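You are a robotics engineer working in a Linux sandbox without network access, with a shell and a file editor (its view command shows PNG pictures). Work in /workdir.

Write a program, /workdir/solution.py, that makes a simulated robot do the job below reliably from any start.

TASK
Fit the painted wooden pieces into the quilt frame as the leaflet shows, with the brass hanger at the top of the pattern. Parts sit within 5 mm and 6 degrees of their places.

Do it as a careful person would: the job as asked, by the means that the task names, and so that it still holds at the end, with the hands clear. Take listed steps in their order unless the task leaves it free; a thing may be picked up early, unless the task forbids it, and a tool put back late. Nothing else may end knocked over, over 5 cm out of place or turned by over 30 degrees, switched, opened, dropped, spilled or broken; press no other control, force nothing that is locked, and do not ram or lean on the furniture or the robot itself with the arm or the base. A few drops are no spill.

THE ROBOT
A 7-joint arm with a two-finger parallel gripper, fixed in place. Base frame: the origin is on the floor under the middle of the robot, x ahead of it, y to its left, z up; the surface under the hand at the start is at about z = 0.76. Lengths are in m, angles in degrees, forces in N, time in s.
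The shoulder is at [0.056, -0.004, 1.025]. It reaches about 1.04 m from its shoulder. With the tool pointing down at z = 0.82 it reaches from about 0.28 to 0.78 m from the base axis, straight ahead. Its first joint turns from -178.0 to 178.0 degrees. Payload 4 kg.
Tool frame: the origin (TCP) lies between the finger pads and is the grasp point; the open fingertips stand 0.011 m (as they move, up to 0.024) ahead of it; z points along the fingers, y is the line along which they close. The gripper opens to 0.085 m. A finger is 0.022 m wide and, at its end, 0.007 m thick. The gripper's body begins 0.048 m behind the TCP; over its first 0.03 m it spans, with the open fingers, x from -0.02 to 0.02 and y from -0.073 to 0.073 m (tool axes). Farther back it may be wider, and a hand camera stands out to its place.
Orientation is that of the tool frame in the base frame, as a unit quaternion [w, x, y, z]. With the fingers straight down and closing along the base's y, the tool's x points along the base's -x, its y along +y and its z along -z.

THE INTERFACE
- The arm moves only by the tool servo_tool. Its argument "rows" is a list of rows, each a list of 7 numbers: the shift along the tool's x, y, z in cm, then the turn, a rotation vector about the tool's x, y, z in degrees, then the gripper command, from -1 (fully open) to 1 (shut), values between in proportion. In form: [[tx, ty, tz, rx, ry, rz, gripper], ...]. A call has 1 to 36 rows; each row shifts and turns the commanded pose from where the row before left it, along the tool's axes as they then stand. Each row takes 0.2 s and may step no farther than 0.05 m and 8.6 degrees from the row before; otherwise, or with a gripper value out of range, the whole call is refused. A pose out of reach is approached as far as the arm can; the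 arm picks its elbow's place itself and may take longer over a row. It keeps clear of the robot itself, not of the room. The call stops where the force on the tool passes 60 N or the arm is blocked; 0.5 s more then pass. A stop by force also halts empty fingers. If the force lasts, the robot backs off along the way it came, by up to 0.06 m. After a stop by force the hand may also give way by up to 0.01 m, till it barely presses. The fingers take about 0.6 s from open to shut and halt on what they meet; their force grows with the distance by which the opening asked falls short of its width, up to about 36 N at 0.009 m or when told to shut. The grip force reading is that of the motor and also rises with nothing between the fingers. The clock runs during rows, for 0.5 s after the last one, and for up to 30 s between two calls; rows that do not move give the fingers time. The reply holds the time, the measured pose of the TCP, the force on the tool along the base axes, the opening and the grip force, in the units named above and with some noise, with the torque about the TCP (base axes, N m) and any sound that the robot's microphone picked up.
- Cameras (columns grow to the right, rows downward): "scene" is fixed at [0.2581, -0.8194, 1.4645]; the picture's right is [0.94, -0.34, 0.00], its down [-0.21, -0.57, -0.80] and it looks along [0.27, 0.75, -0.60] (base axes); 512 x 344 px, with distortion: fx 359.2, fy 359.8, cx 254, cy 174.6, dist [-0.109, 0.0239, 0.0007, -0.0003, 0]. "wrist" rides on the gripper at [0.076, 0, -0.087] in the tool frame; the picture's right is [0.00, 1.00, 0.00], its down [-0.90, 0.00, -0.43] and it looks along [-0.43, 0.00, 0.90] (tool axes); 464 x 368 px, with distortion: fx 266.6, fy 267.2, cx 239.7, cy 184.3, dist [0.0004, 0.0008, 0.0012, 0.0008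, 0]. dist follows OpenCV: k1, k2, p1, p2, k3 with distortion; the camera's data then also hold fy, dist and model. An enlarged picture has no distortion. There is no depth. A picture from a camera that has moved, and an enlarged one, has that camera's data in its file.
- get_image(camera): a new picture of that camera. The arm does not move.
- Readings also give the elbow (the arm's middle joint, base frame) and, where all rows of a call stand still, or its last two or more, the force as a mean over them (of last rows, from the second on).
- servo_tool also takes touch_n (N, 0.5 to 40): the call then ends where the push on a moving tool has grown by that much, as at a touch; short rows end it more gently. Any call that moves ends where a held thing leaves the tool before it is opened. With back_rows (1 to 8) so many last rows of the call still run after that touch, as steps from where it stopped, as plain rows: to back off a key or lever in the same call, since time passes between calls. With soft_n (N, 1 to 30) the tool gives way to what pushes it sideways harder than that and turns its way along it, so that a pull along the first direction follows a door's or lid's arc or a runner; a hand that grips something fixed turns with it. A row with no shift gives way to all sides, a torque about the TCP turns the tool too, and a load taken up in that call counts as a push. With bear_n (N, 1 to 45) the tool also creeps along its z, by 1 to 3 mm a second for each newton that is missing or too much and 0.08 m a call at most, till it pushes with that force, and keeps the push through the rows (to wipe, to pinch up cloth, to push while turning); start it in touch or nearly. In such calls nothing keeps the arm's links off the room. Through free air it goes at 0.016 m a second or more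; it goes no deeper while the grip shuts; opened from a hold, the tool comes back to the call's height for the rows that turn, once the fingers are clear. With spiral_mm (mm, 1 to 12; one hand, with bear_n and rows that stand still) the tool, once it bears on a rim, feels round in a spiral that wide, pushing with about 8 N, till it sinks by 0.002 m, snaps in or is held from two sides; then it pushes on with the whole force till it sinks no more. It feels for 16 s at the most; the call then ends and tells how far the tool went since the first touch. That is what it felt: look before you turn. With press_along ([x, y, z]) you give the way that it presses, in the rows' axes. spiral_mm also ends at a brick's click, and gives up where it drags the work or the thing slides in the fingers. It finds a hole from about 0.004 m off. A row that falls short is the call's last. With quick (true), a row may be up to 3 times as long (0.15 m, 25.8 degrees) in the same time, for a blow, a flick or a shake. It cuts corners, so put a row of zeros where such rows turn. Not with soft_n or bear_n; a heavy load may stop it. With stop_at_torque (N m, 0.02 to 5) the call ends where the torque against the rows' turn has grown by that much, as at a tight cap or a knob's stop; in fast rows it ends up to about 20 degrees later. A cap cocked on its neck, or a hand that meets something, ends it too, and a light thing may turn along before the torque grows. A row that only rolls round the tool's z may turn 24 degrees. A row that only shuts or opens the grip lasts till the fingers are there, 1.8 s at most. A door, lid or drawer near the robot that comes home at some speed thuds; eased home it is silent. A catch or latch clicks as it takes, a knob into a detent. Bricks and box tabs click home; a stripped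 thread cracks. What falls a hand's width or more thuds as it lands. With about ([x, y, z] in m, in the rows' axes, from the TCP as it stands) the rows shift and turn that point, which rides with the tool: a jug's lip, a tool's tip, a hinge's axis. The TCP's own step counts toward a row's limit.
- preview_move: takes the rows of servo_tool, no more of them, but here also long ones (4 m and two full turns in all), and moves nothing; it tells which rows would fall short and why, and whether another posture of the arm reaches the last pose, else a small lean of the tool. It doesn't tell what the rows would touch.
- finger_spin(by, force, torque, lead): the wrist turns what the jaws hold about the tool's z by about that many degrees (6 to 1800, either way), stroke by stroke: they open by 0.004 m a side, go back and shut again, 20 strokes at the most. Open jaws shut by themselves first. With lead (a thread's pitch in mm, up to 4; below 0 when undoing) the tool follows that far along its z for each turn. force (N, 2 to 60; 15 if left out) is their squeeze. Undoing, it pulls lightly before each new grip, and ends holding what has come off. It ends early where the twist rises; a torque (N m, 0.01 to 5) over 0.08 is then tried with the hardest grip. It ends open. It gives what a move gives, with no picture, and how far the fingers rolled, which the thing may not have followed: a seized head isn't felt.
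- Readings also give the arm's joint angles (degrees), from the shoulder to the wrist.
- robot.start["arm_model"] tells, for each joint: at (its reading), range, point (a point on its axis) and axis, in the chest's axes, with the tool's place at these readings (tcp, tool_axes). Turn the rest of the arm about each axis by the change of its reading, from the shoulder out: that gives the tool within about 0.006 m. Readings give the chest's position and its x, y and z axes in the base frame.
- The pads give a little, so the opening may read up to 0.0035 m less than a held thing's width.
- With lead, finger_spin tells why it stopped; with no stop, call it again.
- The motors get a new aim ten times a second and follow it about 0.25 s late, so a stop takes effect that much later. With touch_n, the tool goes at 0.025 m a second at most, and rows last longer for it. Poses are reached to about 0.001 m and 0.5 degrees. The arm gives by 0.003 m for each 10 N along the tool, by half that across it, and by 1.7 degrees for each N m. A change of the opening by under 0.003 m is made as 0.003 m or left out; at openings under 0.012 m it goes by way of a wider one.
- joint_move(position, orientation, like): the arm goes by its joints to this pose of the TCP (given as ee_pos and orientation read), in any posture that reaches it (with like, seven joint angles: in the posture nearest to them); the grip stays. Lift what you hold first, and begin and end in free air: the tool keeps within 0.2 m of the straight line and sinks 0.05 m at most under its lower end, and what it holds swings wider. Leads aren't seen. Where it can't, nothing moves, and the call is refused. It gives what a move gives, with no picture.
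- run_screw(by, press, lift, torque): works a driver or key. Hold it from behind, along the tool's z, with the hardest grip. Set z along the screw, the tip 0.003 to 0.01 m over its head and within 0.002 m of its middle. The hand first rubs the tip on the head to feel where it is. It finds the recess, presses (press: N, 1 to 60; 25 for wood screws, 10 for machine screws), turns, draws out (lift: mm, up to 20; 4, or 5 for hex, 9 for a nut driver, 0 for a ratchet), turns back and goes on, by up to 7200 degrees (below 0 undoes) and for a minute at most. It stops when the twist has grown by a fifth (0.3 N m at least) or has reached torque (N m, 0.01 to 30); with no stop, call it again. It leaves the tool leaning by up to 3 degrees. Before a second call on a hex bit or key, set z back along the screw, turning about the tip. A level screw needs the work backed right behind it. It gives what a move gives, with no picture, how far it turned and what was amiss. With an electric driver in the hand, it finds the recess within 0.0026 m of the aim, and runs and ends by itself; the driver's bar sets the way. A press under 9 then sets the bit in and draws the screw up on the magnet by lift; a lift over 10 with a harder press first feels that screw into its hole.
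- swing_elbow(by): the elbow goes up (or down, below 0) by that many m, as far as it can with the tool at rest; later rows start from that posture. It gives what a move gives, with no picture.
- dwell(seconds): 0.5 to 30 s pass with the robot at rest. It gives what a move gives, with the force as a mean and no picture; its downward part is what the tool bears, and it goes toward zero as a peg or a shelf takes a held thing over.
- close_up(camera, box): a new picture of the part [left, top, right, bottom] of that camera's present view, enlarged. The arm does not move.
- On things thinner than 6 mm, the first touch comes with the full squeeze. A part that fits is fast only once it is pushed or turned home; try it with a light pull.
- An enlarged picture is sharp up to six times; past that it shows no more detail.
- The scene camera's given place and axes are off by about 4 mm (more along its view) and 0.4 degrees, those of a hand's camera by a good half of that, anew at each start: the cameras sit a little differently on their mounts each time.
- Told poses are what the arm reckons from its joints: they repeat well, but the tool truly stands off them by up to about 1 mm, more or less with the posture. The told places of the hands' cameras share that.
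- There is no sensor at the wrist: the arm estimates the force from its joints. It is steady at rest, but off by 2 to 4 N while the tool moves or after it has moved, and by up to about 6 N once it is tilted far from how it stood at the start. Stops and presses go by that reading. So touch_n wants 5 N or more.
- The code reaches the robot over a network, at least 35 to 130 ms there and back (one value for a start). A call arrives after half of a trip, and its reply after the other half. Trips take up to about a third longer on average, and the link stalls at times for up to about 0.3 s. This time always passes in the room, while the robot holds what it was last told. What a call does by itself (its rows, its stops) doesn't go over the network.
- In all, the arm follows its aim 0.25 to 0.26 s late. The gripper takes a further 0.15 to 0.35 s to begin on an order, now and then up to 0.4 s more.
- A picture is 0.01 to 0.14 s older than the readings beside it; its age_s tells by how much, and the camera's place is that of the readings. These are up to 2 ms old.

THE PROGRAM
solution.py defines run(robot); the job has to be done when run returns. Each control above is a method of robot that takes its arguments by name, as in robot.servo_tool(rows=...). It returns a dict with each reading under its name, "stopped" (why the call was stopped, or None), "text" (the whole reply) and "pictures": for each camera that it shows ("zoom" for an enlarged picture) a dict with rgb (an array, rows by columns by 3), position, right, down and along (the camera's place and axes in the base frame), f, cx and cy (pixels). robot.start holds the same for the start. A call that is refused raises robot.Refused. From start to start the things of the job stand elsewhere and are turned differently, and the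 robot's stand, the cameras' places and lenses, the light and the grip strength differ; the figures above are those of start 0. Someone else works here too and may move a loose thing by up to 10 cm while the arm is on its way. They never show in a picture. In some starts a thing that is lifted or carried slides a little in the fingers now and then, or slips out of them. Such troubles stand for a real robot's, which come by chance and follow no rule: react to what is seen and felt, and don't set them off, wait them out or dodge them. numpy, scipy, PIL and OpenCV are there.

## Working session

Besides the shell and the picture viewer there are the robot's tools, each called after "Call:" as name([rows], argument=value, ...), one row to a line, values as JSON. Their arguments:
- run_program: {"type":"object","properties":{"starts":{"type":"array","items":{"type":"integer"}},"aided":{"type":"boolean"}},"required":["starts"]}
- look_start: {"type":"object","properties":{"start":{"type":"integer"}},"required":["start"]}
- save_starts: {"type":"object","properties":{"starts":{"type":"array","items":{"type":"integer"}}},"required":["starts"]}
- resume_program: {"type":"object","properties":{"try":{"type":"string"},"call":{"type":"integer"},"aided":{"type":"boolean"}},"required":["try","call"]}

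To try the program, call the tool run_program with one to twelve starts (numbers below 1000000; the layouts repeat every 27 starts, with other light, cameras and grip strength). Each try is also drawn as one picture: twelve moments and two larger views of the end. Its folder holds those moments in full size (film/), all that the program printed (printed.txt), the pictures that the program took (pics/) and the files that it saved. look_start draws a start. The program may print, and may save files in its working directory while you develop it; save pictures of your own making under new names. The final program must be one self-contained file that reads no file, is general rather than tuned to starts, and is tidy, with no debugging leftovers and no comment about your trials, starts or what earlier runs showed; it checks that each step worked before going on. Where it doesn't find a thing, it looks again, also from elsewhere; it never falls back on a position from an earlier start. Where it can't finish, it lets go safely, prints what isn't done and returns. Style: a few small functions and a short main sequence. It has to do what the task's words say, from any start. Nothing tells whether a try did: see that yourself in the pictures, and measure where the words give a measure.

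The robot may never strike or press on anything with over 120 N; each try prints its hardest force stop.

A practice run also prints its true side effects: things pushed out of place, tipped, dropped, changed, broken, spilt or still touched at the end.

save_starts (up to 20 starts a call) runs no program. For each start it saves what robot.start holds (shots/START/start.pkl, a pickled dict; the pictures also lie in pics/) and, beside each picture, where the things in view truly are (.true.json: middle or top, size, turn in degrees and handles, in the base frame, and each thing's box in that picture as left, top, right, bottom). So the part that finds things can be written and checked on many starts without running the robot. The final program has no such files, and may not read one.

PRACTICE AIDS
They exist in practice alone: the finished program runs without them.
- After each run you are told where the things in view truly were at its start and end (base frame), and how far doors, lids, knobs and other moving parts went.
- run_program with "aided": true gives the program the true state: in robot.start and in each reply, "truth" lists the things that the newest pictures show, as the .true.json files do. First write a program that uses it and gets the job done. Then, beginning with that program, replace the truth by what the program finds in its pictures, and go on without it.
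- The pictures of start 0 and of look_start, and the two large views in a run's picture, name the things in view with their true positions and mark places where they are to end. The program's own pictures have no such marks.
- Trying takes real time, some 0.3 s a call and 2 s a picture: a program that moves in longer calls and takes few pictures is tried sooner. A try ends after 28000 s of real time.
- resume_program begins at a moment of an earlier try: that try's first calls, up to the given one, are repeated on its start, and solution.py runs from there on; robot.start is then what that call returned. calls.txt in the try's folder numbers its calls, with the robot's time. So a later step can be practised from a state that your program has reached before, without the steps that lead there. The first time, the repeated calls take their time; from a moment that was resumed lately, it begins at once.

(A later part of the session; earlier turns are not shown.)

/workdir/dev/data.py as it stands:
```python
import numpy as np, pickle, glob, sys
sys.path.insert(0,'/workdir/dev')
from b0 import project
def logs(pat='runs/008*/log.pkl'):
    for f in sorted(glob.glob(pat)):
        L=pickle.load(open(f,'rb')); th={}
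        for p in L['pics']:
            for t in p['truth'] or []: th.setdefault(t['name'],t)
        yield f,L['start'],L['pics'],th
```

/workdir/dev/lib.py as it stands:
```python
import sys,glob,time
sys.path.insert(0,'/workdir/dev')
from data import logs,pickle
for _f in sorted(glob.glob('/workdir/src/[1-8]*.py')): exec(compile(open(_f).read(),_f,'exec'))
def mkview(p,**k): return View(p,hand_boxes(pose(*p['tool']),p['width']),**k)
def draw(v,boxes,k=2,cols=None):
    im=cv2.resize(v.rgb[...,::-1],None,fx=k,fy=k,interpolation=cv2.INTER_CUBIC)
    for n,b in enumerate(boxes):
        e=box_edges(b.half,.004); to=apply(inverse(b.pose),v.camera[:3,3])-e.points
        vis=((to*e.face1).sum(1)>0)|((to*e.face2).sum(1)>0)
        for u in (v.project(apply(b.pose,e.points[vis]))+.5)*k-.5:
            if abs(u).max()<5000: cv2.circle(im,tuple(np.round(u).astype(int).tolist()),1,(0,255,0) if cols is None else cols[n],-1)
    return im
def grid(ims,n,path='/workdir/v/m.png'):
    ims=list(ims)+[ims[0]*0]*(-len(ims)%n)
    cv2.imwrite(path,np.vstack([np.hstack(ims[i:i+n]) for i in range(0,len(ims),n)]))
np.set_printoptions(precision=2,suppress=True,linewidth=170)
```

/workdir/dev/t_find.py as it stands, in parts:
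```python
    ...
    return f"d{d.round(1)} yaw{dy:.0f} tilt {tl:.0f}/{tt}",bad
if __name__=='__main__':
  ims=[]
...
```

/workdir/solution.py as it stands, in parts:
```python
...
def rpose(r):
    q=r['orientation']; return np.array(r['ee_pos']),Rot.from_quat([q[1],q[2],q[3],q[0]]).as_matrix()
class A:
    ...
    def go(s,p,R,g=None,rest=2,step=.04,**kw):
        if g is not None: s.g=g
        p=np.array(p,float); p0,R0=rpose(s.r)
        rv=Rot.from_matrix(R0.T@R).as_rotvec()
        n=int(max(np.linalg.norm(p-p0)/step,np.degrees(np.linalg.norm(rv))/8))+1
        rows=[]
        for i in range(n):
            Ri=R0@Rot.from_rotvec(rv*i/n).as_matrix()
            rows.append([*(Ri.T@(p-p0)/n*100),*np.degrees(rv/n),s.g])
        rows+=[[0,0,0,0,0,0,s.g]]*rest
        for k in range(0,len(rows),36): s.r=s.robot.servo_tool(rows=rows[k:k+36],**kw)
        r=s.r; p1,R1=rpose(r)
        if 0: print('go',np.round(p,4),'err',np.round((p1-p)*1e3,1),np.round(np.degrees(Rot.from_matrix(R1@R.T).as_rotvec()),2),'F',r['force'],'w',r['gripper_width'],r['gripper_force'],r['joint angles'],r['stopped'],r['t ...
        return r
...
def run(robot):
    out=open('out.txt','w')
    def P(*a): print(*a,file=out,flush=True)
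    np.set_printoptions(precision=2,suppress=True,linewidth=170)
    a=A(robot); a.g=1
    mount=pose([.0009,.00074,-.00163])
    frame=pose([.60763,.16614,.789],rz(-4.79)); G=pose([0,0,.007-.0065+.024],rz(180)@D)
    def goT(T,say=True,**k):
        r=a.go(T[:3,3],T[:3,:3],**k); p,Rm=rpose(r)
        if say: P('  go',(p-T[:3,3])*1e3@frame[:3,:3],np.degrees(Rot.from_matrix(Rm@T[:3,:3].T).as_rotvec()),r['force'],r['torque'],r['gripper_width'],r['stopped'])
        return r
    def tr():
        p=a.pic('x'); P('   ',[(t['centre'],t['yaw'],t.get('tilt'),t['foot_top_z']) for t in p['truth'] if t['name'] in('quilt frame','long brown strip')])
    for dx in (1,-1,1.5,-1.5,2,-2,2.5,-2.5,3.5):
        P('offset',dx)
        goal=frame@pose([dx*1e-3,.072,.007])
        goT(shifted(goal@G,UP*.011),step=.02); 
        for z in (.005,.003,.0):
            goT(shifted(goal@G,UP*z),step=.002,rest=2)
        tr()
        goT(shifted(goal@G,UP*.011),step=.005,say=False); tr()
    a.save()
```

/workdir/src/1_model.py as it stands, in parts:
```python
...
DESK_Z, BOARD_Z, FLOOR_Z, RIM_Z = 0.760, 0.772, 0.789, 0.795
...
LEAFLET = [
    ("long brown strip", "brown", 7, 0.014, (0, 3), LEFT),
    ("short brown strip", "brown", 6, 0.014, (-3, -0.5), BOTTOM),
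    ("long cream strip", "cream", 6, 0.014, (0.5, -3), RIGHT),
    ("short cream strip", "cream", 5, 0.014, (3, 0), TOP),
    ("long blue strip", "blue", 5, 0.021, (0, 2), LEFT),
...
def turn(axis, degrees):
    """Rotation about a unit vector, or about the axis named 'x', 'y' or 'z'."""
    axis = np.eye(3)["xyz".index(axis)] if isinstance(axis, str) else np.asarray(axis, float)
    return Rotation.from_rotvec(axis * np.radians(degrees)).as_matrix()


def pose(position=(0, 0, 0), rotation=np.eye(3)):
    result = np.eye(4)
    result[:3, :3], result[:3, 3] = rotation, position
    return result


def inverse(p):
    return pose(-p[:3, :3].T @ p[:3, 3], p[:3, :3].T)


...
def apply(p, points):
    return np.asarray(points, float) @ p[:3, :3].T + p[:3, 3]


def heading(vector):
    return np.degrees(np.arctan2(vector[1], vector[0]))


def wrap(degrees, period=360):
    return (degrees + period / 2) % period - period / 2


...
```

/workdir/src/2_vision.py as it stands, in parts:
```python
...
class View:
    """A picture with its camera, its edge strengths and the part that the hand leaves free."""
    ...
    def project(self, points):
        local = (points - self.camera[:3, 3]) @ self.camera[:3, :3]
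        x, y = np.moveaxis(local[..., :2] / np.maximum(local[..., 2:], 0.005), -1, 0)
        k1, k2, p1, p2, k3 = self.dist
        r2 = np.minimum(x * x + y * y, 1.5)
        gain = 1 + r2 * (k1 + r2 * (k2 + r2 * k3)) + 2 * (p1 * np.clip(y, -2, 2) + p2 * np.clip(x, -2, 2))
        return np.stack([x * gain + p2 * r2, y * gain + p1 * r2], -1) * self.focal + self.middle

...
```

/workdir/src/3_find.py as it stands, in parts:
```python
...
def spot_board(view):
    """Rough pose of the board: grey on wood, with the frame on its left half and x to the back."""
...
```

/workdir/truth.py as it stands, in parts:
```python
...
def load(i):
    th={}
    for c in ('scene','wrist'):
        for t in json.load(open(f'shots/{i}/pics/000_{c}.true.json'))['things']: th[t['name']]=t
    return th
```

```bash
cd /workdir && cat runs/010_start0/out.txt | cut -c1-190
```

```text
offset 1
  go [-0.5   0.66  0.1 ] [-0.   -0.11 -0.14] [0.6, -1.1, -2.5] [0.25, -0.11, -0.05] 0.0 None
  go [-0.55  0.15  1.1 ] [ 0.11 -0.   -0.14] [0.3, 0.1, 2.0] [0.11, 0.1, -0.21] 0.0 None
  go [-0.55  0.15  3.1 ] [ 0.23 -0.01 -0.14] [-1.7, 0.8, 6.5] [0.1, 0.12, -0.23] 0.0 None
  go [-0.15  0.18  6.  ] [0.   0.   0.43] [-4.2, -0.8, 14.6] [-0.1, 0.31, -0.09] 0.0 None
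    [([0.615, 0.245, 0.796], -5.0, 0, [0.789, 0.803]), ([0.625, 0.165, 0.783], -95.0, 0, [0.772, 0.795])]
    [([0.615, 0.245, 0.796], -5.0, 0, [0.789, 0.803]), ([0.625, 0.165, 0.783], -95.0, 0, [0.772, 0.795])]
offset -1
  go [ 1.59 -1.54 -4.6 ] [ 0.22 -0.12 -0.37] [3.0, -0.6, 2.9] [0.04, 0.15, 0.01] 0.0 None
  go [ 0.34 -1.05  1.4 ] [ 0.1  -0.23 -0.02] [3.9, -2.3, 3.5] [0.04, 0.22, -0.02] 0.0 None
  go [ 0.11 -0.67  3.4 ] [-0.34  0.13 -0.02] [0.9, -2.9, 8.0] [-0.01, 0.0, 0.08] 0.0 None
  go [ 0.28 -0.25  6.3 ] [-0.34  0.13 -0.14] [-3.9, -5.7, 19.0] [-0.05, 0.1, 0.07] 0.0 None
    [([0.614, 0.243, 0.796], -6.0, 0, [0.789, 0.803]), ([0.625, 0.165, 0.783], -95.0, 0, [0.772, 0.795])]
    [([0.614, 0.243, 0.796], -6.0, 0, [0.789, 0.803]), ([0.625, 0.165, 0.783], -95.0, 0, [0.772, 0.795])]
offset 1.5
  go [-1.92  2.08 -4.7 ] [ 0.11 -0.    0.2 ] [0.6, -3.3, 7.1] [0.15, 0.04, 0.11] 0.0 None
  go [-1.81  1.99  1.3 ] [0.35 0.1  0.2 ] [-2.6, -1.1, 8.9] [0.17, 0.05, 0.08] 0.0 None
  go [-0.31  2.02  3.4 ] [ 0.24  0.22 -0.02] [-5.0, 1.5, 12.4] [0.16, -0.05, 0.2] 0.0 None
  go [0.11 1.85 6.1 ] [ 0.22 -0.12  0.2 ] [-7.6, 2.7, 20.8] [0.19, 0.03, 0.04] 0.0 None
    [([0.615, 0.245, 0.796], -5.0, 0, [0.789, 0.803]), ([0.625, 0.165, 0.783], -95.0, 0, [0.772, 0.795])]
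    [([0.615, 0.245, 0.796], -5.0, 0, [0.789, 0.803]), ([0.625, 0.165, 0.783], -95.0, 0, [0.772, 0.795])]
offset -1.5
  go [ 3.01 -4.18 -4.9 ] [-0.35 -0.1  -0.25] [2.5, 4.7, 6.9] [-0.01, -0.03, 0.0] 0.0 None
  go [ 1.8  -4.08  1.5 ] [-0.37 -0.56 -0.25] [5.6, -1.1, 6.5] [-0.04, 0.01, -0.11] 0.0 None
  go [ 1.12 -3.13  3.4 ] [-0.23  0.01 -0.25] [3.3, -6.2, 11.6] [-0.02, 0.14, -0.02] 0.0 None
  go [ 0.98 -1.54  6.  ] [ 0.    0.   -0.25] [-0.2, -10.0, 22.2] [-0.11, 0.02, 0.18] 0.0 None
    [([0.615, 0.241, 0.796], -3.0, 0, [0.789, 0.803]), ([0.625, 0.165, 0.783], -95.0, 0, [0.772, 0.795])]
    [([0.614, 0.242, 0.796], -3.0, 0, [0.789, 0.803]), ([0.625, 0.166, 0.783], -95.0, 0, [0.772, 0.795])]
offset 2
  go [-3.73  2.17 -4.6 ] [ 0.47  0.21 -0.02] [-1.5, -5.6, 9.1] [0.1, -0.32, -0.02] 0.0 None
  go [-3.29  2.91  1.3 ] [-0.1   0.35  0.43] [-3.9, -3.5, 10.4] [0.17, -0.23, 0.01] 0.0 None
  go [-1.09  3.    3.1 ] [0.35 0.21 0.2 ] [-7.4, -1.2, 15.7] [0.18, -0.15, -0.06] 0.0 None
  go [0.23 2.81 6.  ] [ 0.45 -0.13 -0.02] [-10.3, 1.1, 25.0] [0.21, -0.15, -0.01] 0.0 None
    [([0.615, 0.242, 0.796], -3.0, 0, [0.789, 0.803]), ([0.625, 0.166, 0.783], -95.0, 0, [0.772, 0.795])]
    [([0.615, 0.242, 0.796], -3.0, 0, [0.789, 0.803]), ([0.625, 0.166, 0.783], -95.0, 0, [0.772, 0.795])]
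offset -2
  go [ 4.4  -6.41 -4.8 ] [-0.82 -0.42 -0.14] [4.0, 1.5, 8.4] [0.09, 0.2, 0.06] 0.0 None
  go [ 1.85 -4.72  1.4 ] [-0.7  -0.2  -0.37] [5.2, -5.2, 8.5] [-0.04, 0.15, 0.0] 0.0 None
  go [ 0.6  -3.02  3.2 ] [-0.23 -0.1  -0.02] [4.0, -9.6, 12.9] [0.02, 0.11, 0.14] 0.0 None
  go [-0.16  7.36  6.1 ] [ 0.79 -0.26  0.43] [1.5, -2.8, 20.9] [0.15, -0.17, 0.04] 0.0 None
    [([0.615, 0.244, 0.796], -4.0, 0, [0.789, 0.803]), ([0.625, 0.166, 0.783], -95.0, 0, [0.772, 0.795])]
    [([0.614, 0.238, 0.796], -7.0, 0, [0.789, 0.803]), ([0.625, 0.166, 0.783], -95.0, 0, [0.772, 0.795])]
offset 2.5
  go [-4.97  1.41 -4.7 ] [-0.21  0.47  0.2 ] [-2.1, 3.0, 11.4] [-0.07, -0.32, 0.08] 0.0 None
  go [-2.11  0.85  1.4 ] [ 0.01  0.34 -0.02] [-7.6, 2.8, 11.8] [-0.06, -0.35, 0.2] 0.0 None
  go [0.96 0.1  3.2 ] [ 0.12  0.22 -0.02] [-6.6, 3.7, 14.9] [-0.1, -0.12, 0.08] 0.0 None
  go [ 1.48 -0.06  6.1 ] [0.23 0.1  0.2 ] [-8.2, 1.9, 24.6] [-0.1, 0.08, 0.12] 0.0 None
    [([0.615, 0.238, 0.796], -7.0, 0, [0.789, 0.803]), ([0.625, 0.166, 0.783], -95.0, 0, [0.772, 0.795])]
    [([0.615, 0.238, 0.796], -7.0, 0, [0.789, 0.803]), ([0.625, 0.166, 0.783], -95.0, 0, [0.772, 0.795])]
offset -2.5
  go [ 3.12 -1.94 -4.5 ] [-0.48 -0.55 -0.14] [9.4, 3.4, 10.2] [-0.11, 0.42, 0.16] 0.0 None
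  go [ 1.76 -2.46  1.2 ] [-0.23  0.01 -0.25] [9.1, -0.6, 10.1] [-0.05, 0.12, 0.04] 0.0 None
  go [ 0.9  -1.73  3.1 ] [ 0.22 -0.12  0.09] [8.1, -2.8, 15.1] [-0.14, 0.22, 0.1] 0.0 None
  go [ 0.67 -1.45  6.  ] [-0.12 -0.11 -0.25] [5.1, -5.5, 23.5] [-0.28, 0.2, 0.18] 0.0 None
    [([0.614, 0.238, 0.796], -7.0, 0, [0.789, 0.803]), ([0.625, 0.166, 0.783], -95.0, 0, [0.772, 0.795])]
    [([0.614, 0.238, 0.796], -7.0, 0, [0.789, 0.803]), ([0.625, 0.166, 0.783], -95.0, 0, [0.772, 0.795])]
offset 3.5
  go [-5.36  0.16 -4.6 ] [-0.1   0.46  0.32] [-0.9, -4.6, 14.4] [-0.38, 0.08, 0.02] 0.0 None
  go [-3.12  2.15  1.2 ] [0.36 0.44 0.32] [-6.5, -5.1, 16.7] [0.08, 0.04, -0.05] 0.0 None
  go [0.36 3.75 3.3 ] [-0.11  0.12  0.09] [-8.2, -1.6, 21.1] [0.06, 0.04, 0.23] 0.0 None
  go [0.47 3.56 6.2 ] [ 0.57 -0.14  0.32] [-9.2, 1.7, 29.6] [0.01, 0.09, 0.1] 0.0 None
    [([0.615, 0.238, 0.796], -7.0, 0, [0.789, 0.803]), ([0.625, 0.166, 0.783], -95.0, 0, [0.772, 0.795])]
    [([0.615, 0.238, 0.796], -7.0, 0, [0.789, 0.803]), ([0.626, 0.166, 0.783], -95.0, 0, [0.772, 0.795])]
```

```bash
cd /workdir
python3 - <<'E'
s=open('solution.py').read()
s=s.replace("p=np.array(p,float); p0,R0=rpose(s.r)","p=np.array(p,float); p0,R0=getattr(s,'aim',None) or rpose(s.r); s.aim=(p,R)")
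s=s.replace("for dx in (1,-1,1.5,-1.5,2,-2,2.5,-2.5,3.5):","for dx in (0,1,-1,1.5,-1.5,2,-2,2.5,-2.5,3.5):")
open('solution.py','w').write(s)
E
```

```text
(no output)
```

Call:
resume_program(try="009_start0", call=50, aided=true)

```text
start 0: the program ran to its end; ended at 130 s after 70 calls; force stops 0; side effects: quilt brown7 is still touched; picture: runs/011_start0/film.png
truly, at the start (base frame, m): red center block middle [0.694, -0.437, 0.773], turned -9.0 degrees; short yellow strip middle [0.734, 0.306, 0.787], turned -5.0 degrees; long yellow strip middle [0.557, -0.154, 0.787], turned 143.0 degrees; short teal strip middle [0.444, 0.404, 0.775], turned -76.0 degrees; long teal strip middle [0.643, -0.328, 0.787], turned -90.0 degrees; short orange strip middle [0.48, -0.168, 0.782], turned -95.0 degrees; long orange strip middle [0.454, -0.375, 0.782], turned -131.0 degrees; short blue strip middle [0.398, -0.245, 0.773], turned 83.0 degrees; long blue strip middle [0.652, -0.207, 0.782], turned -95.0 degrees; short cream strip middle [0.589, -0.259, 0.779], turned -95.0 degrees; long cream strip middle [0.674, 0.362, 0.779], turned -5.0 degrees; short brown strip middle [0.705, -0.222, 0.779], turned -95.0 degrees; long brown strip middle [0.594, 0.318, 0.779], turned -5.0 degrees; grey project board middle [0.601, -0.004, 0.766], turned -95.0 degrees; quilt frame middle [0.624, 0.165, 0.783], turned -95.0 degrees
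truly, at the end (base frame, m): red center block middle [0.694, -0.437, 0.773], turned -9.0 degrees; short yellow strip middle [0.734, 0.306, 0.787], turned -5.0 degrees; long yellow strip middle [0.557, -0.154, 0.787], turned 143.0 degrees; short teal strip middle [0.444, 0.404, 0.775], turned -76.0 degrees; long teal strip middle [0.643, -0.328, 0.787], turned -90.0 degrees; short orange strip middle [0.48, -0.168, 0.782], turned -95.0 degrees; long orange strip middle [0.454, -0.375, 0.782], turned -131.0 degrees; short blue strip middle [0.398, -0.245, 0.773], turned 83.0 degrees; long blue strip middle [0.652, -0.207, 0.782], turned -95.0 degrees; short cream strip middle [0.589, -0.259, 0.779], turned -95.0 degrees; long cream strip middle [0.673, 0.362, 0.779], turned -5.0 degrees; short brown strip middle [0.705, -0.222, 0.779], turned -95.0 degrees; long brown strip middle [0.617, 0.238, 0.808], turned -4.0 degrees; quilt frame middle [0.623, 0.165, 0.783], turned -94.0 degrees; grey project board middle [0.601, -0.004, 0.766], turned -95.0 degrees; leaflet middle [0.892, 0.112, 0.893], turned -92.0 degrees
```

```bash
cd /workdir && cat runs/011_start0/out.txt | cut -c1-190
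```

```text
offset 0
  go [0.06 0.02 0.  ] [ 0.    0.   -0.02] [0.9, 1.5, -1.5] [-0.3, -0.06, -0.02] 0.0257 None
  go [-0.28  0.39 -0.3 ] [ 0.    0.   -0.02] [1.1, 0.6, -0.3] [-0.07, 0.01, 0.12] 0.0257 None
  go [-0.35  0.08 -0.6 ] [ 0.    0.   -0.02] [0.9, -0.1, 0.6] [-0.06, -0.09, 0.03] 0.0257 None
  go [-0.26  0.19  0.4 ] [ 0.    0.   -0.02] [-1.8, -1.0, -0.7] [0.04, -0.33, 0.05] 0.0257 None
    [([0.614, 0.238, 0.796], -5.0, 0, [0.789, 0.803]), ([0.624, 0.165, 0.783], -95.0, 0, [0.772, 0.795])]
    [([0.614, 0.238, 0.806], -5.0, 0, [0.799, 0.813]), ([0.624, 0.165, 0.783], -95.0, 0, [0.772, 0.795])]
offset 1
  go [-0.11 -0.32  0.3 ] [ 0.    0.   -0.02] [0.2, -0.1, -1.4] [0.09, -0.11, 0.11] 0.0257 None
  go [-0.42 -0.24  0.2 ] [-0.   -0.11 -0.02] [1.2, 0.2, -1.1] [0.1, 0.2, 0.07] 0.0257 None
  go [-0.64 -0.06  1.5 ] [-0.01 -0.34 -0.14] [-1.0, -1.2, 1.6] [0.22, -0.02, -0.02] 0.0257 None
  go [-0.53 -0.15  2.8 ] [-0.01 -0.34 -0.14] [-2.0, -0.2, 3.5] [0.01, -0.14, 0.13] 0.0257 None
    [([0.615, 0.238, 0.799], -5.0, 2, [0.789, 0.808]), ([0.624, 0.165, 0.783], -95.0, 0, [0.772, 0.795])]
    [([0.615, 0.238, 0.807], -5.0, 1, [0.797, 0.816]), ([0.625, 0.165, 0.783], -95.0, 0, [0.772, 0.795])]
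offset -1
  go [-0.62 -0.33  0.4 ] [ 0.11 -0.   -0.02] [0.9, -2.7, -2.3] [0.43, 0.01, 0.04] 0.0257 None
  go [ 0.09 -0.47  0.  ] [-0.   -0.11  0.09] [1.8, 0.5, -1.3] [-0.11, -0.03, 0.07] 0.0257 None
  go [-0.04 -0.08 -0.1 ] [ 0.11 -0.   -0.02] [0.3, 2.8, -0.3] [-0.19, -0.28, 0.02] 0.0257 None
  go [0.12 0.44 1.7 ] [0.   0.11 0.32] [4.8, 0.7, 0.3] [0.05, 0.36, -0.03] 0.0257 None
    [([0.613, 0.239, 0.798], -4.0, 1, [0.789, 0.807]), ([0.624, 0.165, 0.783], -95.0, 0, [0.772, 0.795])]
    [([0.613, 0.238, 0.807], -5.0, 1, [0.798, 0.816]), ([0.624, 0.165, 0.783], -95.0, 0, [0.772, 0.795])]
offset 1.5
  go [ 0.1  -0.46 -0.1 ] [-0.12 -0.11  0.32] [-0.2, -0.2, -1.6] [-0.06, -0.24, -0.09] 0.0257 None
  go [-0.22 -0.18  0.1 ] [-0.12 -0.11  0.32] [-0.1, -0.3, -2.1] [0.09, -0.11, 0.14] 0.0257 None
  go [0.15 0.15 0.5 ] [-0.13 -0.34  0.32] [0.6, 0.3, -0.9] [0.02, -0.11, 0.13] 0.0257 None
  go [0.43 0.37 2.7 ] [-0.13 -0.45  0.32] [-0.4, -0.3, 3.3] [-0.01, -0.22, 0.05] 0.0257 None
    [([0.616, 0.238, 0.799], -5.0, 2, [0.789, 0.809]), ([0.624, 0.165, 0.783], -95.0, 0, [0.772, 0.795])]
    [([0.615, 0.238, 0.807], -5.0, 2, [0.797, 0.817]), ([0.624, 0.165, 0.783], -95.0, 0, [0.772, 0.795])]
offset -1.5
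  go [-0.3   0.66  0.  ] [-0.12 -0.22  0.32] [0.8, -2.0, -1.4] [0.49, 0.01, 0.0] 0.0257 None
  go [0.24 0.11 0.3 ] [-0.13 -0.34  0.2 ] [2.5, -0.3, 0.3] [0.14, -0.06, 0.02] 0.0257 None
  go [0.24 0.21 0.9 ] [-0.12 -0.22  0.2 ] [3.2, -0.7, 0.8] [0.01, 0.06, -0.04] 0.0257 None
  go [0.63 0.34 2.2 ] [-0.11  0.    0.2 ] [3.2, -0.6, 3.7] [0.17, 0.22, -0.02] 0.0257 None
    [([0.613, 0.239, 0.798], -5.0, 1, [0.789, 0.807]), ([0.624, 0.165, 0.783], -95.0, 0, [0.772, 0.795])]
    [([0.612, 0.239, 0.807], -4.0, 2, [0.797, 0.817]), ([0.624, 0.165, 0.783], -95.0, 0, [0.772, 0.795])]
offset 2
  go [-0.42 -0.16  0.6 ] [-0.12 -0.11  0.32] [-1.0, 0.1, -1.1] [0.11, -0.15, 0.03] 0.0257 None
  go [-0.33 -0.05  0.1 ] [-0.12 -0.11  0.32] [1.2, 0.8, -0.8] [-0.09, 0.02, 0.12] 0.0257 None
  go [-0.24  0.06  0.1 ] [-0.13 -0.34  0.32] [1.4, -0.8, 1.9] [0.17, -0.09, -0.09] 0.0257 None
  go [0.25 0.2  2.8 ] [-0.13 -0.34  0.32] [0.1, -0.2, 2.7] [-0.07, -0.37, -0.06] 0.0257 None
    [([0.617, 0.238, 0.799], -4.0, 2, [0.789, 0.809]), ([0.624, 0.165, 0.783], -95.0, 0, [0.772, 0.795])]
    [([0.616, 0.238, 0.808], -4.0, 2, [0.798, 0.818]), ([0.624, 0.165, 0.783], -95.0, 0, [0.772, 0.795])]
offset -2
  go [-0.48  0.41  0.6 ] [-0.12 -0.22  0.32] [1.4, -0.7, -0.9] [0.07, -0.03, -0.02] 0.0257 None
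  go [-0.05  0.04  0.4 ] [-0.24 -0.33  0.32] [1.7, 1.2, -1.7] [-0.43, -0.16, -0.04] 0.0257 None
  go [0.22 0.36 0.1 ] [-0.12 -0.22  0.2 ] [1.4, 1.3, -1.8] [-0.08, -0.04, -0.06] 0.0257 None
  go [0.25 0.07 1.7 ] [0.01 0.23 0.09] [1.0, 1.3, 1.0] [0.03, 0.09, -0.09] 0.0257 None
    [([0.612, 0.238, 0.798], -5.0, 1, [0.789, 0.807]), ([0.624, 0.165, 0.783], -95.0, 0, [0.772, 0.795])]
    [([0.612, 0.239, 0.807], -4.0, 2, [0.798, 0.817]), ([0.624, 0.165, 0.783], -95.0, 0, [0.772, 0.795])]
offset 2.5
  go [-0.72 -0.24  0.2 ] [-0.12 -0.11  0.32] [-1.4, 0.3, -1.0] [-0.14, -0.32, 0.01] 0.0257 None
  go [-0.65  0.17  0.1 ] [-0.12 -0.11  0.32] [-1.9, 0.2, -1.9] [-0.04, -0.49, 0.11] 0.0257 None
  go [-0.26  0.3   0.3 ] [-0.12 -0.11  0.32] [0.0, 1.0, -1.9] [-0.17, 0.0, 0.04] 0.0257 None
  go [0.11 0.63 2.8 ] [-0.13 -0.34  0.32] [-1.5, -0.2, 2.2] [-0.01, -0.02, -0.05] 0.0257 None
    [([0.617, 0.238, 0.799], -5.0, 2, [0.789, 0.809]), ([0.624, 0.165, 0.783], -95.0, 0, [0.772, 0.795])]
    [([0.617, 0.238, 0.808], -4.0, 2, [0.798, 0.818]), ([0.624, 0.165, 0.783], -95.0, 0, [0.772, 0.795])]
offset -2.5
  go [-0.15 -0.01  0.6 ] [-0.12 -0.22  0.32] [3.4, 0.4, -1.1] [0.12, 0.28, 0.12] 0.0257 None
  go [0.34 0.13 1.9 ] [0.   0.11 0.2 ] [2.5, -0.9, 0.8] [0.22, 0.12, -0.01] 0.0257 None
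  go [ 0.38 -0.37  0.5 ] [-0.12 -0.11  0.2 ] [3.2, -1.3, 0.9] [0.22, -0.03, 0.01] 0.0257 None
  go [ 0.3  -0.57  1.8 ] [-0.11  0.    0.2 ] [5.0, -0.6, 2.9] [0.05, 0.38, -0.07] 0.0257 None
    [([0.612, 0.238, 0.798], -5.0, 1, [0.789, 0.807]), ([0.624, 0.165, 0.783], -95.0, 0, [0.772, 0.795])]
    [([0.611, 0.238, 0.808], -4.0, 2, [0.799, 0.818]), ([0.623, 0.165, 0.783], -94.0, 0, [0.772, 0.795])]
offset 3.5
  go [-0.43 -0.03  0.6 ] [-0.12 -0.22  0.32] [0.8, 1.7, -0.7] [-0.32, -0.14, 0.15] 0.0257 None
  go [-0.12 -0.11  0.6 ] [-0.12 -0.11  0.32] [0.5, -2.1, -0.7] [0.28, 0.02, -0.04] 0.0257 None
  go [ 0.08 -0.09  0.6 ] [-0.12 -0.11  0.32] [0.5, -0.3, -1.2] [0.05, -0.04, 0.15] 0.0257 None
  go [-0.15  0.29  2.8 ] [-0.13 -0.34  0.32] [-0.7, -1.2, 1.1] [0.12, -0.44, 0.01] 0.0257 None
    [([0.618, 0.238, 0.799], -5.0, 2, [0.789, 0.809]), ([0.623, 0.165, 0.783], -94.0, 0, [0.772, 0.795])]
    [([0.617, 0.238, 0.808], -4.0, 2, [0.799, 0.818]), ([0.623, 0.165, 0.783], -94.0, 0, [0.772, 0.795])]
```

```bash
cd /workdir && python3 -c "
import pickle,numpy as np,cv2
L=pickle.load(open('runs/011_start0/log.pkl','rb'))['pics']
def f(i):
    im=L[i]['rgb'][...,::-1]; a=cv2.resize(im[0:40,170:300],None,fx=3,fy=3,interpolation=cv2.INTER_CUBIC); b=cv2.resize(im[300:368,170:300],None,fx=3,fy=3,interpolation=cv2.INTER_CUBIC)
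    o=np.vstack([a,b]); cv2.putText(o,str([0,1,-1,1.5,-1.5,2,-2,2.5,-2.5,3.5][i//2]),(5,20),0,.7,(0,255,0),2); return o
cv2.imwrite('v/m.png',np.vstack([np.hstack([f(i) for i in r]) for r in ((0,2,6,14),(4,8,12,16))]))
"
```

```text
(no output)
```

View /workdir/v/m.png

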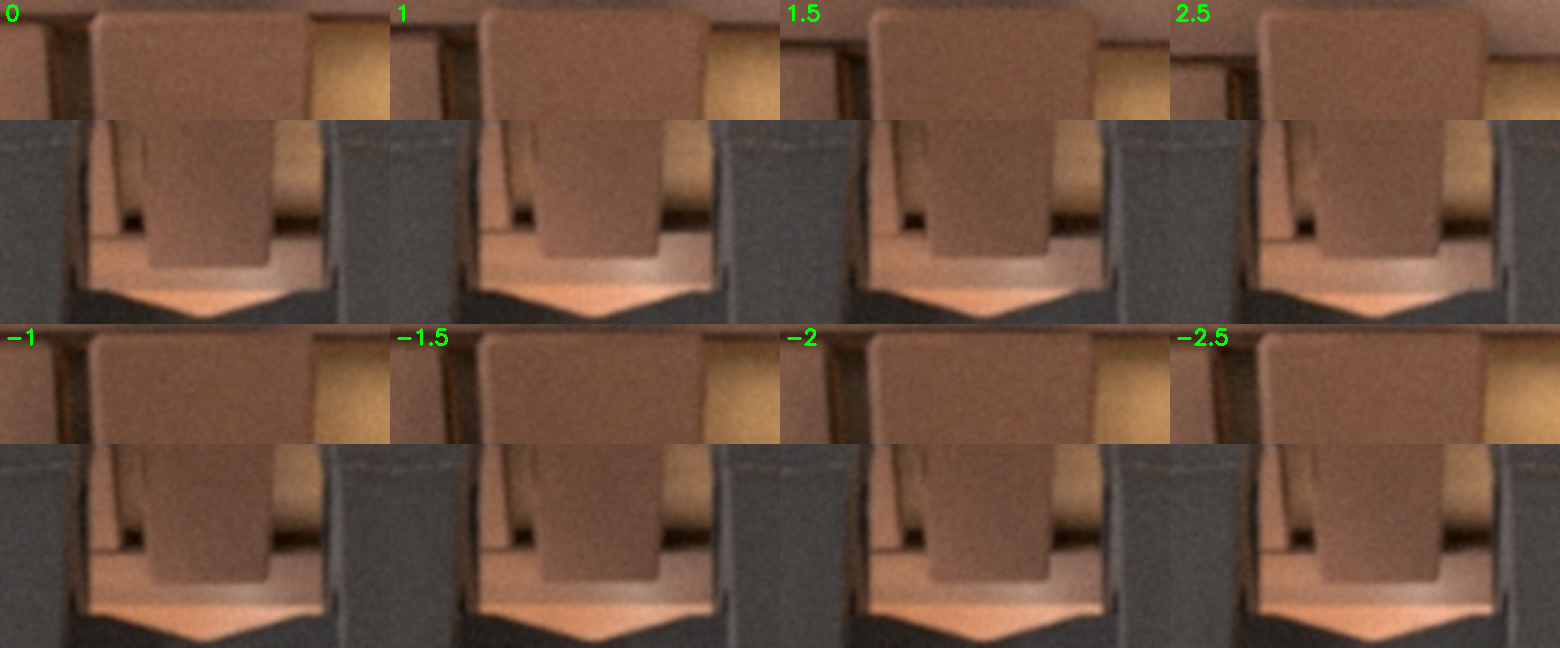

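```bash
cd /workdir
cat > dev/t_near.py <<'E'
from lib import *
import json
def load(i):
    th={}
    for c in ('scene','wrist'):
        for t in json.load(open(f'/workdir/shots/{i}/pics/000_{c}.true.json'))['things']: th[t['name']]=t
    return th
def board_of(th):
    b=th['grey project board']; return pose([*b['centre'][:2],BOARD_Z],turn('z',wrap(b['yaw']+90,180)))
if __name__=='__main__':
  print(sorted(load(0)))
  for i in range(27):
    th=load(i); B=board_of(th); Bi=inverse(B); s=''
    for n,*_ in LEAFLET:
        if n not in th: s+=' ?'+n; continue
        t=th[n]; c=apply(Bi,t['centre']); 
        if c[0]>.085 or abs(c[1])>.45: s+=' | %s %.0f,%.0f y%.0f r%.2f'%(n.replace(' strip','').replace(' center block',''),c[0]*1e3,c[1]*1e3,wrap(t['yaw']-heading(B[:,0]),180),np.hypot(t['centre'][0]-.06,t['centre'][1]))
    print(i,s)
E
cd dev && python3 t_near.py
```

```text
['grey project board', 'long blue strip', 'long brown strip', 'long cream strip', 'long orange strip', 'long teal strip', 'long yellow strip', 'quilt frame', 'red center block', 'short blue strip', 'short brown strip', 'short cream strip', 'short orange strip', 'short teal strip', 'short yellow strip']
0  | short brown 123,-208 y-90 r0.68 | short yellow 105,320 y0 r0.74 | red 130,-423 y-4 r0.77Traceback (most recent call last):
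  File "/workdir/dev/t_near.py", line 13, in <module>
    th=load(i); B=board_of(th); Bi=inverse(B); s=''
                  ~~~~~~~~^^^^
  File "/workdir/dev/t_near.py", line 9, in board_of
    b=th['grey project board']; return pose([*b['centre'][:2],BOARD_Z],turn('z',wrap(b['yaw']+90,180)))
      ~~^^^^^^^^^^^^^^^^^^^^^^
KeyError: 'grey project board'
```

```bash
cd /workdir/dev && python3 -c "
from lib import *
ims=[]
for f,s,L,th in list(logs())[:6]:
    W=[q for q in L if q['tag']=='short brown strip']
    print(f,[q['tag'] for q in L])
    if W: ims.append(cv2.resize(W[0]['rgb'][...,::-1],None,fx=1.3,fy=1.3))
grid(ims,3)
"
```

```text
Traceback (most recent call last):
  File "<string>", line 8, in <module>
    grid(ims,3)
    ~~~~^^^^^^^
  File "/workdir/dev/lib.py", line 15, in grid
    ims=list(ims)+[ims[0]*0]*(-len(ims)%n)
                   ~~~^^^
IndexError: list index out of range
```

```bash
cd /workdir/dev && python3 - <<'E'
from lib import *
import json
for i in range(27):
    th={}
    for c in ('scene','wrist'):
        for t in json.load(open(f'/workdir/shots/{i}/pics/000_{c}.true.json'))['things']: th[t['name']]=t
    print(i,len(th),'board' if 'grey project board' in th else '-', 'frame' if 'quilt frame' in th else '-',[n for n,*_ in LEAFLET if n not in th], [k for k in th if 'strip' not in k and 'block' not in k and k not in('grey project board','quilt frame')])
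for f,s,L,th in logs('/workdir/runs/008*/log.pkl'):
    print(f,[q['tag'] for q in L][-8:],[k for k in th if 'strip' not in k and 'block' not in k])
E
```

```text
0 15 board frame [] []
1 13 - - [] []
2 15 - - [] ['expired member card', 'blunt pencil']
3 16 board frame [] ['leaflet']
4 15 board frame [] []
5 14 board - [] []
6 15 board frame [] []
7 13 - - [] []
8 14 - frame [] []
9 16 board frame [] ['coin tube rack']
10 14 - frame [] []
11 15 board frame [] []
12 13 - - [] []
13 15 board frame [] []
14 14 - frame [] []
15 16 board - [] ['coin tube rack', 'coin sorter']
16 15 board frame [] []
17 16 board frame [] ['coin tube rack']
18 15 board frame [] []
19 16 board - [] ['coin tube rack', 'coin sorter']
20 13 - - [] []
21 16 board frame [] ['leaflet']
22 15 board frame [] []
23 13 - - [] []
24 15 board frame [] []
25 13 - - [] []
26 15 board frame [] []
/workdir/runs/008_start1/log.pkl ['long teal strip', 'long teal strip', 'short blue strip', 'short blue strip', 'short orange strip', 'short orange strip', 'short teal strip', 'short teal strip'] ['quilt frame', 'folded booklet', 'leaflet', 'booklet stapler', 'grey project board', 'coin sorter crank', 'coin tube rack', 'coin sorter', 'expired member card', 'blunt pencil', 'junk postcard', 'magazine']
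/workdir/runs/008_start10/log.pkl ['long yellow strip', 'long yellow strip', 'long brown strip', 'long brown strip', 'short teal strip', 'short teal strip', 'long cream strip', 'long cream strip'] ['quilt frame', 'folded booklet', 'leaflet', 'grey project board', 'coin sorter crank', 'coin tube rack', 'coin sorter', 'expired member card', 'blunt pencil', 'teal t-shirt', 'booklet stapler', 'stapler arm']
/workdir/runs/008_start11/log.pkl ['long teal strip', 'long teal strip', 'short blue strip', 'short blue strip', 'short orange strip', 'short orange strip', 'short teal strip', 'short teal strip'] ['quilt frame', 'folded booklet', 'grey project board', 'leaflet', 'coin sorter crank', 'coin tube rack', 'coin sorter', 'expired member card', 'blunt pencil', 'magazine', 'loose notice', 'teal t-shirt']
/workdir/runs/008_start15/log.pkl ['short blue strip', 'short blue strip', 'short yellow strip', 'short yellow strip', 'long cream strip', 'long cream strip', 'short teal strip', 'short teal strip'] ['grey project board', 'quilt frame', 'coin tube rack', 'expired member card', 'blunt pencil', 'coin sorter crank', 'coin sorter', 'leaflet', 'stapler arm', 'booklet stapler', 'folded booklet', 'teal t-shirt']
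/workdir/runs/008_start20/log.pkl ['short blue strip', 'short blue strip', 'long orange strip', 'long orange strip', 'short teal strip', 'short teal strip', 'long cream strip', 'long cream strip'] ['grey project board', 'quilt frame', 'coin tube rack', 'expired member card', 'blunt pencil', 'coin sorter crank', 'coin sorter', 'leaflet', 'magazine', 'loose notice', 'folded booklet', 'teal t-shirt', 'booklet stapler']
/workdir/runs/008_start23/log.pkl ['red center block', 'red center block', 'long teal strip', 'long teal strip', 'short brown strip', 'short brown strip', 'short orange strip', 'short orange strip'] ['grey project board', 'quilt frame', 'coin tube rack', 'expired member card', 'blunt pencil', 'coin sorter crank', 'coin sorter', 'leaflet', 'junk postcard', 'magazine']
/workdir/runs/008_start26/log.pkl ['short cream strip', 'short cream strip', 'short orange strip', 'short orange strip', 'long cream strip', 'long cream strip', 'short yellow strip', 'short yellow strip'] ['quilt frame', 'folded booklet', 'grey project board', 'leaflet', 'coin tube rack', 'coin sorter crank', 'coin sorter', 'expired member card', 'blunt pencil', 'booklet stapler', 'stapler arm']
/workdir/runs/008_start3/log.pkl ['short blue strip', 'short blue strip', 'short orange strip', 'short orange strip', 'short yellow strip', 'short yellow strip', 'short teal strip', 'short teal strip'] ['quilt frame', 'folded booklet', 'leaflet', 'grey project board', 'coin tube rack', 'coin sorter crank', 'coin sorter', 'expired member card', 'blunt pencil', 'junk postcard', 'stapler arm', 'booklet stapler', 'teal t-shirt']
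/workdir/runs/008_start8/log.pkl ['short blue strip', 'short blue strip', 'short orange strip', 'short orange strip', 'short yellow strip', 'short yellow strip', 'short teal strip', 'short teal strip'] ['quilt frame', 'folded booklet', 'leaflet', 'stapler arm', 'grey project board', 'coin sorter crank', 'coin tube rack', 'coin sorter', 'expired member card', 'blunt pencil', 'junk postcard', 'magazine', 'booklet stapler']
```

```bash
cd /workdir/dev && cat > t_near.py <<'E'
from lib import *
import json,os
def load(i):
    th={}
    for c in ('scene','wrist'):
        for t in json.load(open(f'/workdir/shots/{i}/pics/000_{c}.true.json'))['things']: th[t['name']]=t
    return th
def board_of(th):
    b=th['grey project board']; return pose([*b['centre'][:2],BOARD_Z],turn('z',wrap(b['yaw']+90,180)))
def layouts():
    if os.path.exists('/workdir/dev/layouts.pkl'): return pickle.load(open('/workdir/dev/layouts.pkl','rb'))
    extra={int(f.split('start')[1].split('/')[0]):th for f,s,L,th in logs('/workdir/runs/008*/log.pkl')}
    out=[]
    for i in range(27):
        th={**extra.get(i,{}),**load(i)}
        if 'grey project board' in th: B=board_of(th)
        else: B=spot_board(View(pickle.load(open(f'/workdir/shots/{i}/start.pkl','rb'))['pictures']['scene']))
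        out.append((B,th))
    pickle.dump(out,open('/workdir/dev/layouts.pkl','wb')); return out
if __name__=='__main__':
  for i,(B,th) in enumerate(layouts()):
    Bi=inverse(B); s=''
    for n,*_ in LEAFLET:
        t=th[n]; c=apply(Bi,t['centre']); 
        if c[0]>.085 or abs(c[1])>.47: s+=' | %s %.0f,%.0f y%.0f r%.2f'%(n.replace(' strip','').replace(' center block',''),c[0]*1e3,c[1]*1e3,wrap(t['yaw']-heading(B[:,0]),180),np.hypot(t['centre'][0]-.06,t['centre'][1]))
    print(i,'' if 'grey project board' in th else '~',s)
  for i,(B,th) in enumerate(layouts()):
    print(i,' '.join('%s %s %s y%.0f'%(n[5:],(apply(inverse(B),th[n]['centre'])*1e3).round().astype(int),th[n]['size'],wrap(th[n]['yaw']-heading(B[:,0]),180)) for n in ('coin sorter','coin tube rack') if n in th)) if 'coin tube rack' in th else 0
E
python3 t_near.py; python3 -c "
from lib import *
ims=[]
for f,s,L,th in list(logs('/workdir/runs/008*/log.pkl')):
    c=np.array(th['coin sorter']['centre'])
    best=min(L,key=lambda q:np.linalg.norm(View(q).project(c)-[240,160]))
    ims.append(best['rgb'][...,::-1])
grid(ims,3)
"
```

```text
0   | short brown 123,-208 y-90 r0.68 | short yellow 105,320 y0 r0.74 | red 130,-423 y-4 r0.77
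1   | short brown 122,-208 y-90 r0.68 | long teal 140,-358 y64 r0.73 | short yellow 106,320 y0 r0.83
2 ~  | short brown 134,-198 y-88 r0.66 | short yellow 131,433 y12 r0.89 | red 104,-317 y-20 r0.65
3   | short brown 123,-206 y-90 r0.77 | short yellow 182,339 y87 r0.81
4   | short brown 122,-208 y-90 r0.68 | short yellow 106,320 y0 r0.79 | red 142,-381 y14 r0.74
5   | short brown 124,-207 y-90 r0.73 | short yellow 145,383 y1 r0.83 | red 201,-379 y-77 r0.86
6   | short brown 132,-248 y89 r0.74 | short yellow 186,342 y4 r0.83 | red 127,-429 y-75 r0.81
7 ~  | short brown 124,-215 y89 r0.67 | long cream 88,375 y-19 r0.77 | short yellow 115,313 y-1 r0.76
8   | short brown 122,-208 y-90 r0.68 | short yellow 106,320 y0 r0.78
9   | short brown 122,-208 y-90 r0.68 | short yellow 190,384 y12 r0.86 | red 101,-357 y-49 r0.71
10   | short brown 120,-209 y-90 r0.73 | long cream 107,394 y-11 r0.87 | short yellow 108,319 y0 r0.83
11   | short brown 122,-208 y-90 r0.68 | long teal 135,-317 y-8 r0.71 | long yellow 159,-383 y-1 r0.75 | short yellow 107,320 y0 r0.81
12 ~  | short brown 123,-206 y-90 r0.68 | short yellow 124,323 y16 r0.80
13   | short brown 124,-207 y-90 r0.68 | short yellow 145,427 y7 r0.87 | red 186,-405 y85 r0.80
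14 ~  | short brown 113,-205 y-90 r0.73 | red 115,-363 y-1 r0.78
15   | short brown 121,-209 y-90 r0.70 | short yellow 179,351 y58 r0.83
16   | short brown 121,-209 y-90 r0.70 | short yellow 108,319 y0 r0.77 | red 143,-339 y75 r0.76
17   | short brown 120,-209 y-90 r0.69 | short yellow 194,363 y78 r0.85 | red 184,-370 y5 r0.81
18   | short brown 121,-208 y-90 r0.72 | short yellow 107,320 y0 r0.77 | red 132,-424 y0 r0.80
19   | short brown 122,-208 y-90 r0.68 | short yellow 106,320 y0 r0.77 | red 130,-425 y-55 r0.76
20   | short brown 123,-208 y-90 r0.68 | short yellow 105,320 y0 r0.75 | red 191,-403 y-15 r0.81
21   | short brown 116,-138 y-82 r0.68 | short yellow 107,320 y0 r0.74
22   | short brown 121,-210 y-90 r0.67 | short yellow 181,393 y52 r0.88
23   | short brown 124,-207 y-90 r0.72 | long yellow 112,-399 y69 r0.79 | short yellow 104,321 y0 r0.75 | red 197,-361 y74 r0.85
24   | short brown 121,-209 y-90 r0.71 | short yellow 107,318 y0 r0.80
25 ~  | short brown 123,-300 y77 r0.75 | short yellow 160,337 y80 r0.85
26   | short brown 121,-209 y-90 r0.75 | long cream 105,387 y-16 r0.80Traceback (most recent call last):
  File "/workdir/dev/t_near.py", line 28, in <module>
    print(i,' '.join('%s %s %s y%.0f'%(n[5:],(apply(inverse(B),th[n]['centre'])*1e3).round().astype(int),th[n]['size'],wrap(th[n]['yaw']-heading(B[:,0]),180)) for n in ('coin sorter','coin tube rack') if n in th)) if 'coin tube rack' in th else 0
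            ~~~~~~~~^^^^^^^^^^^^^^^^^^^^^^^^^^^^^^^^^^^^^^^^^^^^^^^^^^^^^^^^^^^^^^^^^^^^^^^^^^^^^^^^^^^^^^^^^^^^^^^^^^^^^^^^^^^^^^^^^^^^^^^^^^^^^^^^^^^^^^^^^^^^^^^^^^^^^^^^^^^^^^^^^^^^^^^^^^^^^^^^^^^^^^^^^^^^^^^^
  File "/workdir/dev/t_near.py", line 28, in <genexpr>
    print(i,' '.join('%s %s %s y%.0f'%(n[5:],(apply(inverse(B),th[n]['centre'])*1e3).round().astype(int),th[n]['size'],wrap(th[n]['yaw']-heading(B[:,0]),180)) for n in ('coin sorter','coin tube rack') if n in th)) if 'coin tube rack' in th else 0
                                                                                                         ~~~~~^^^^^^^^
KeyError: 'size'
```

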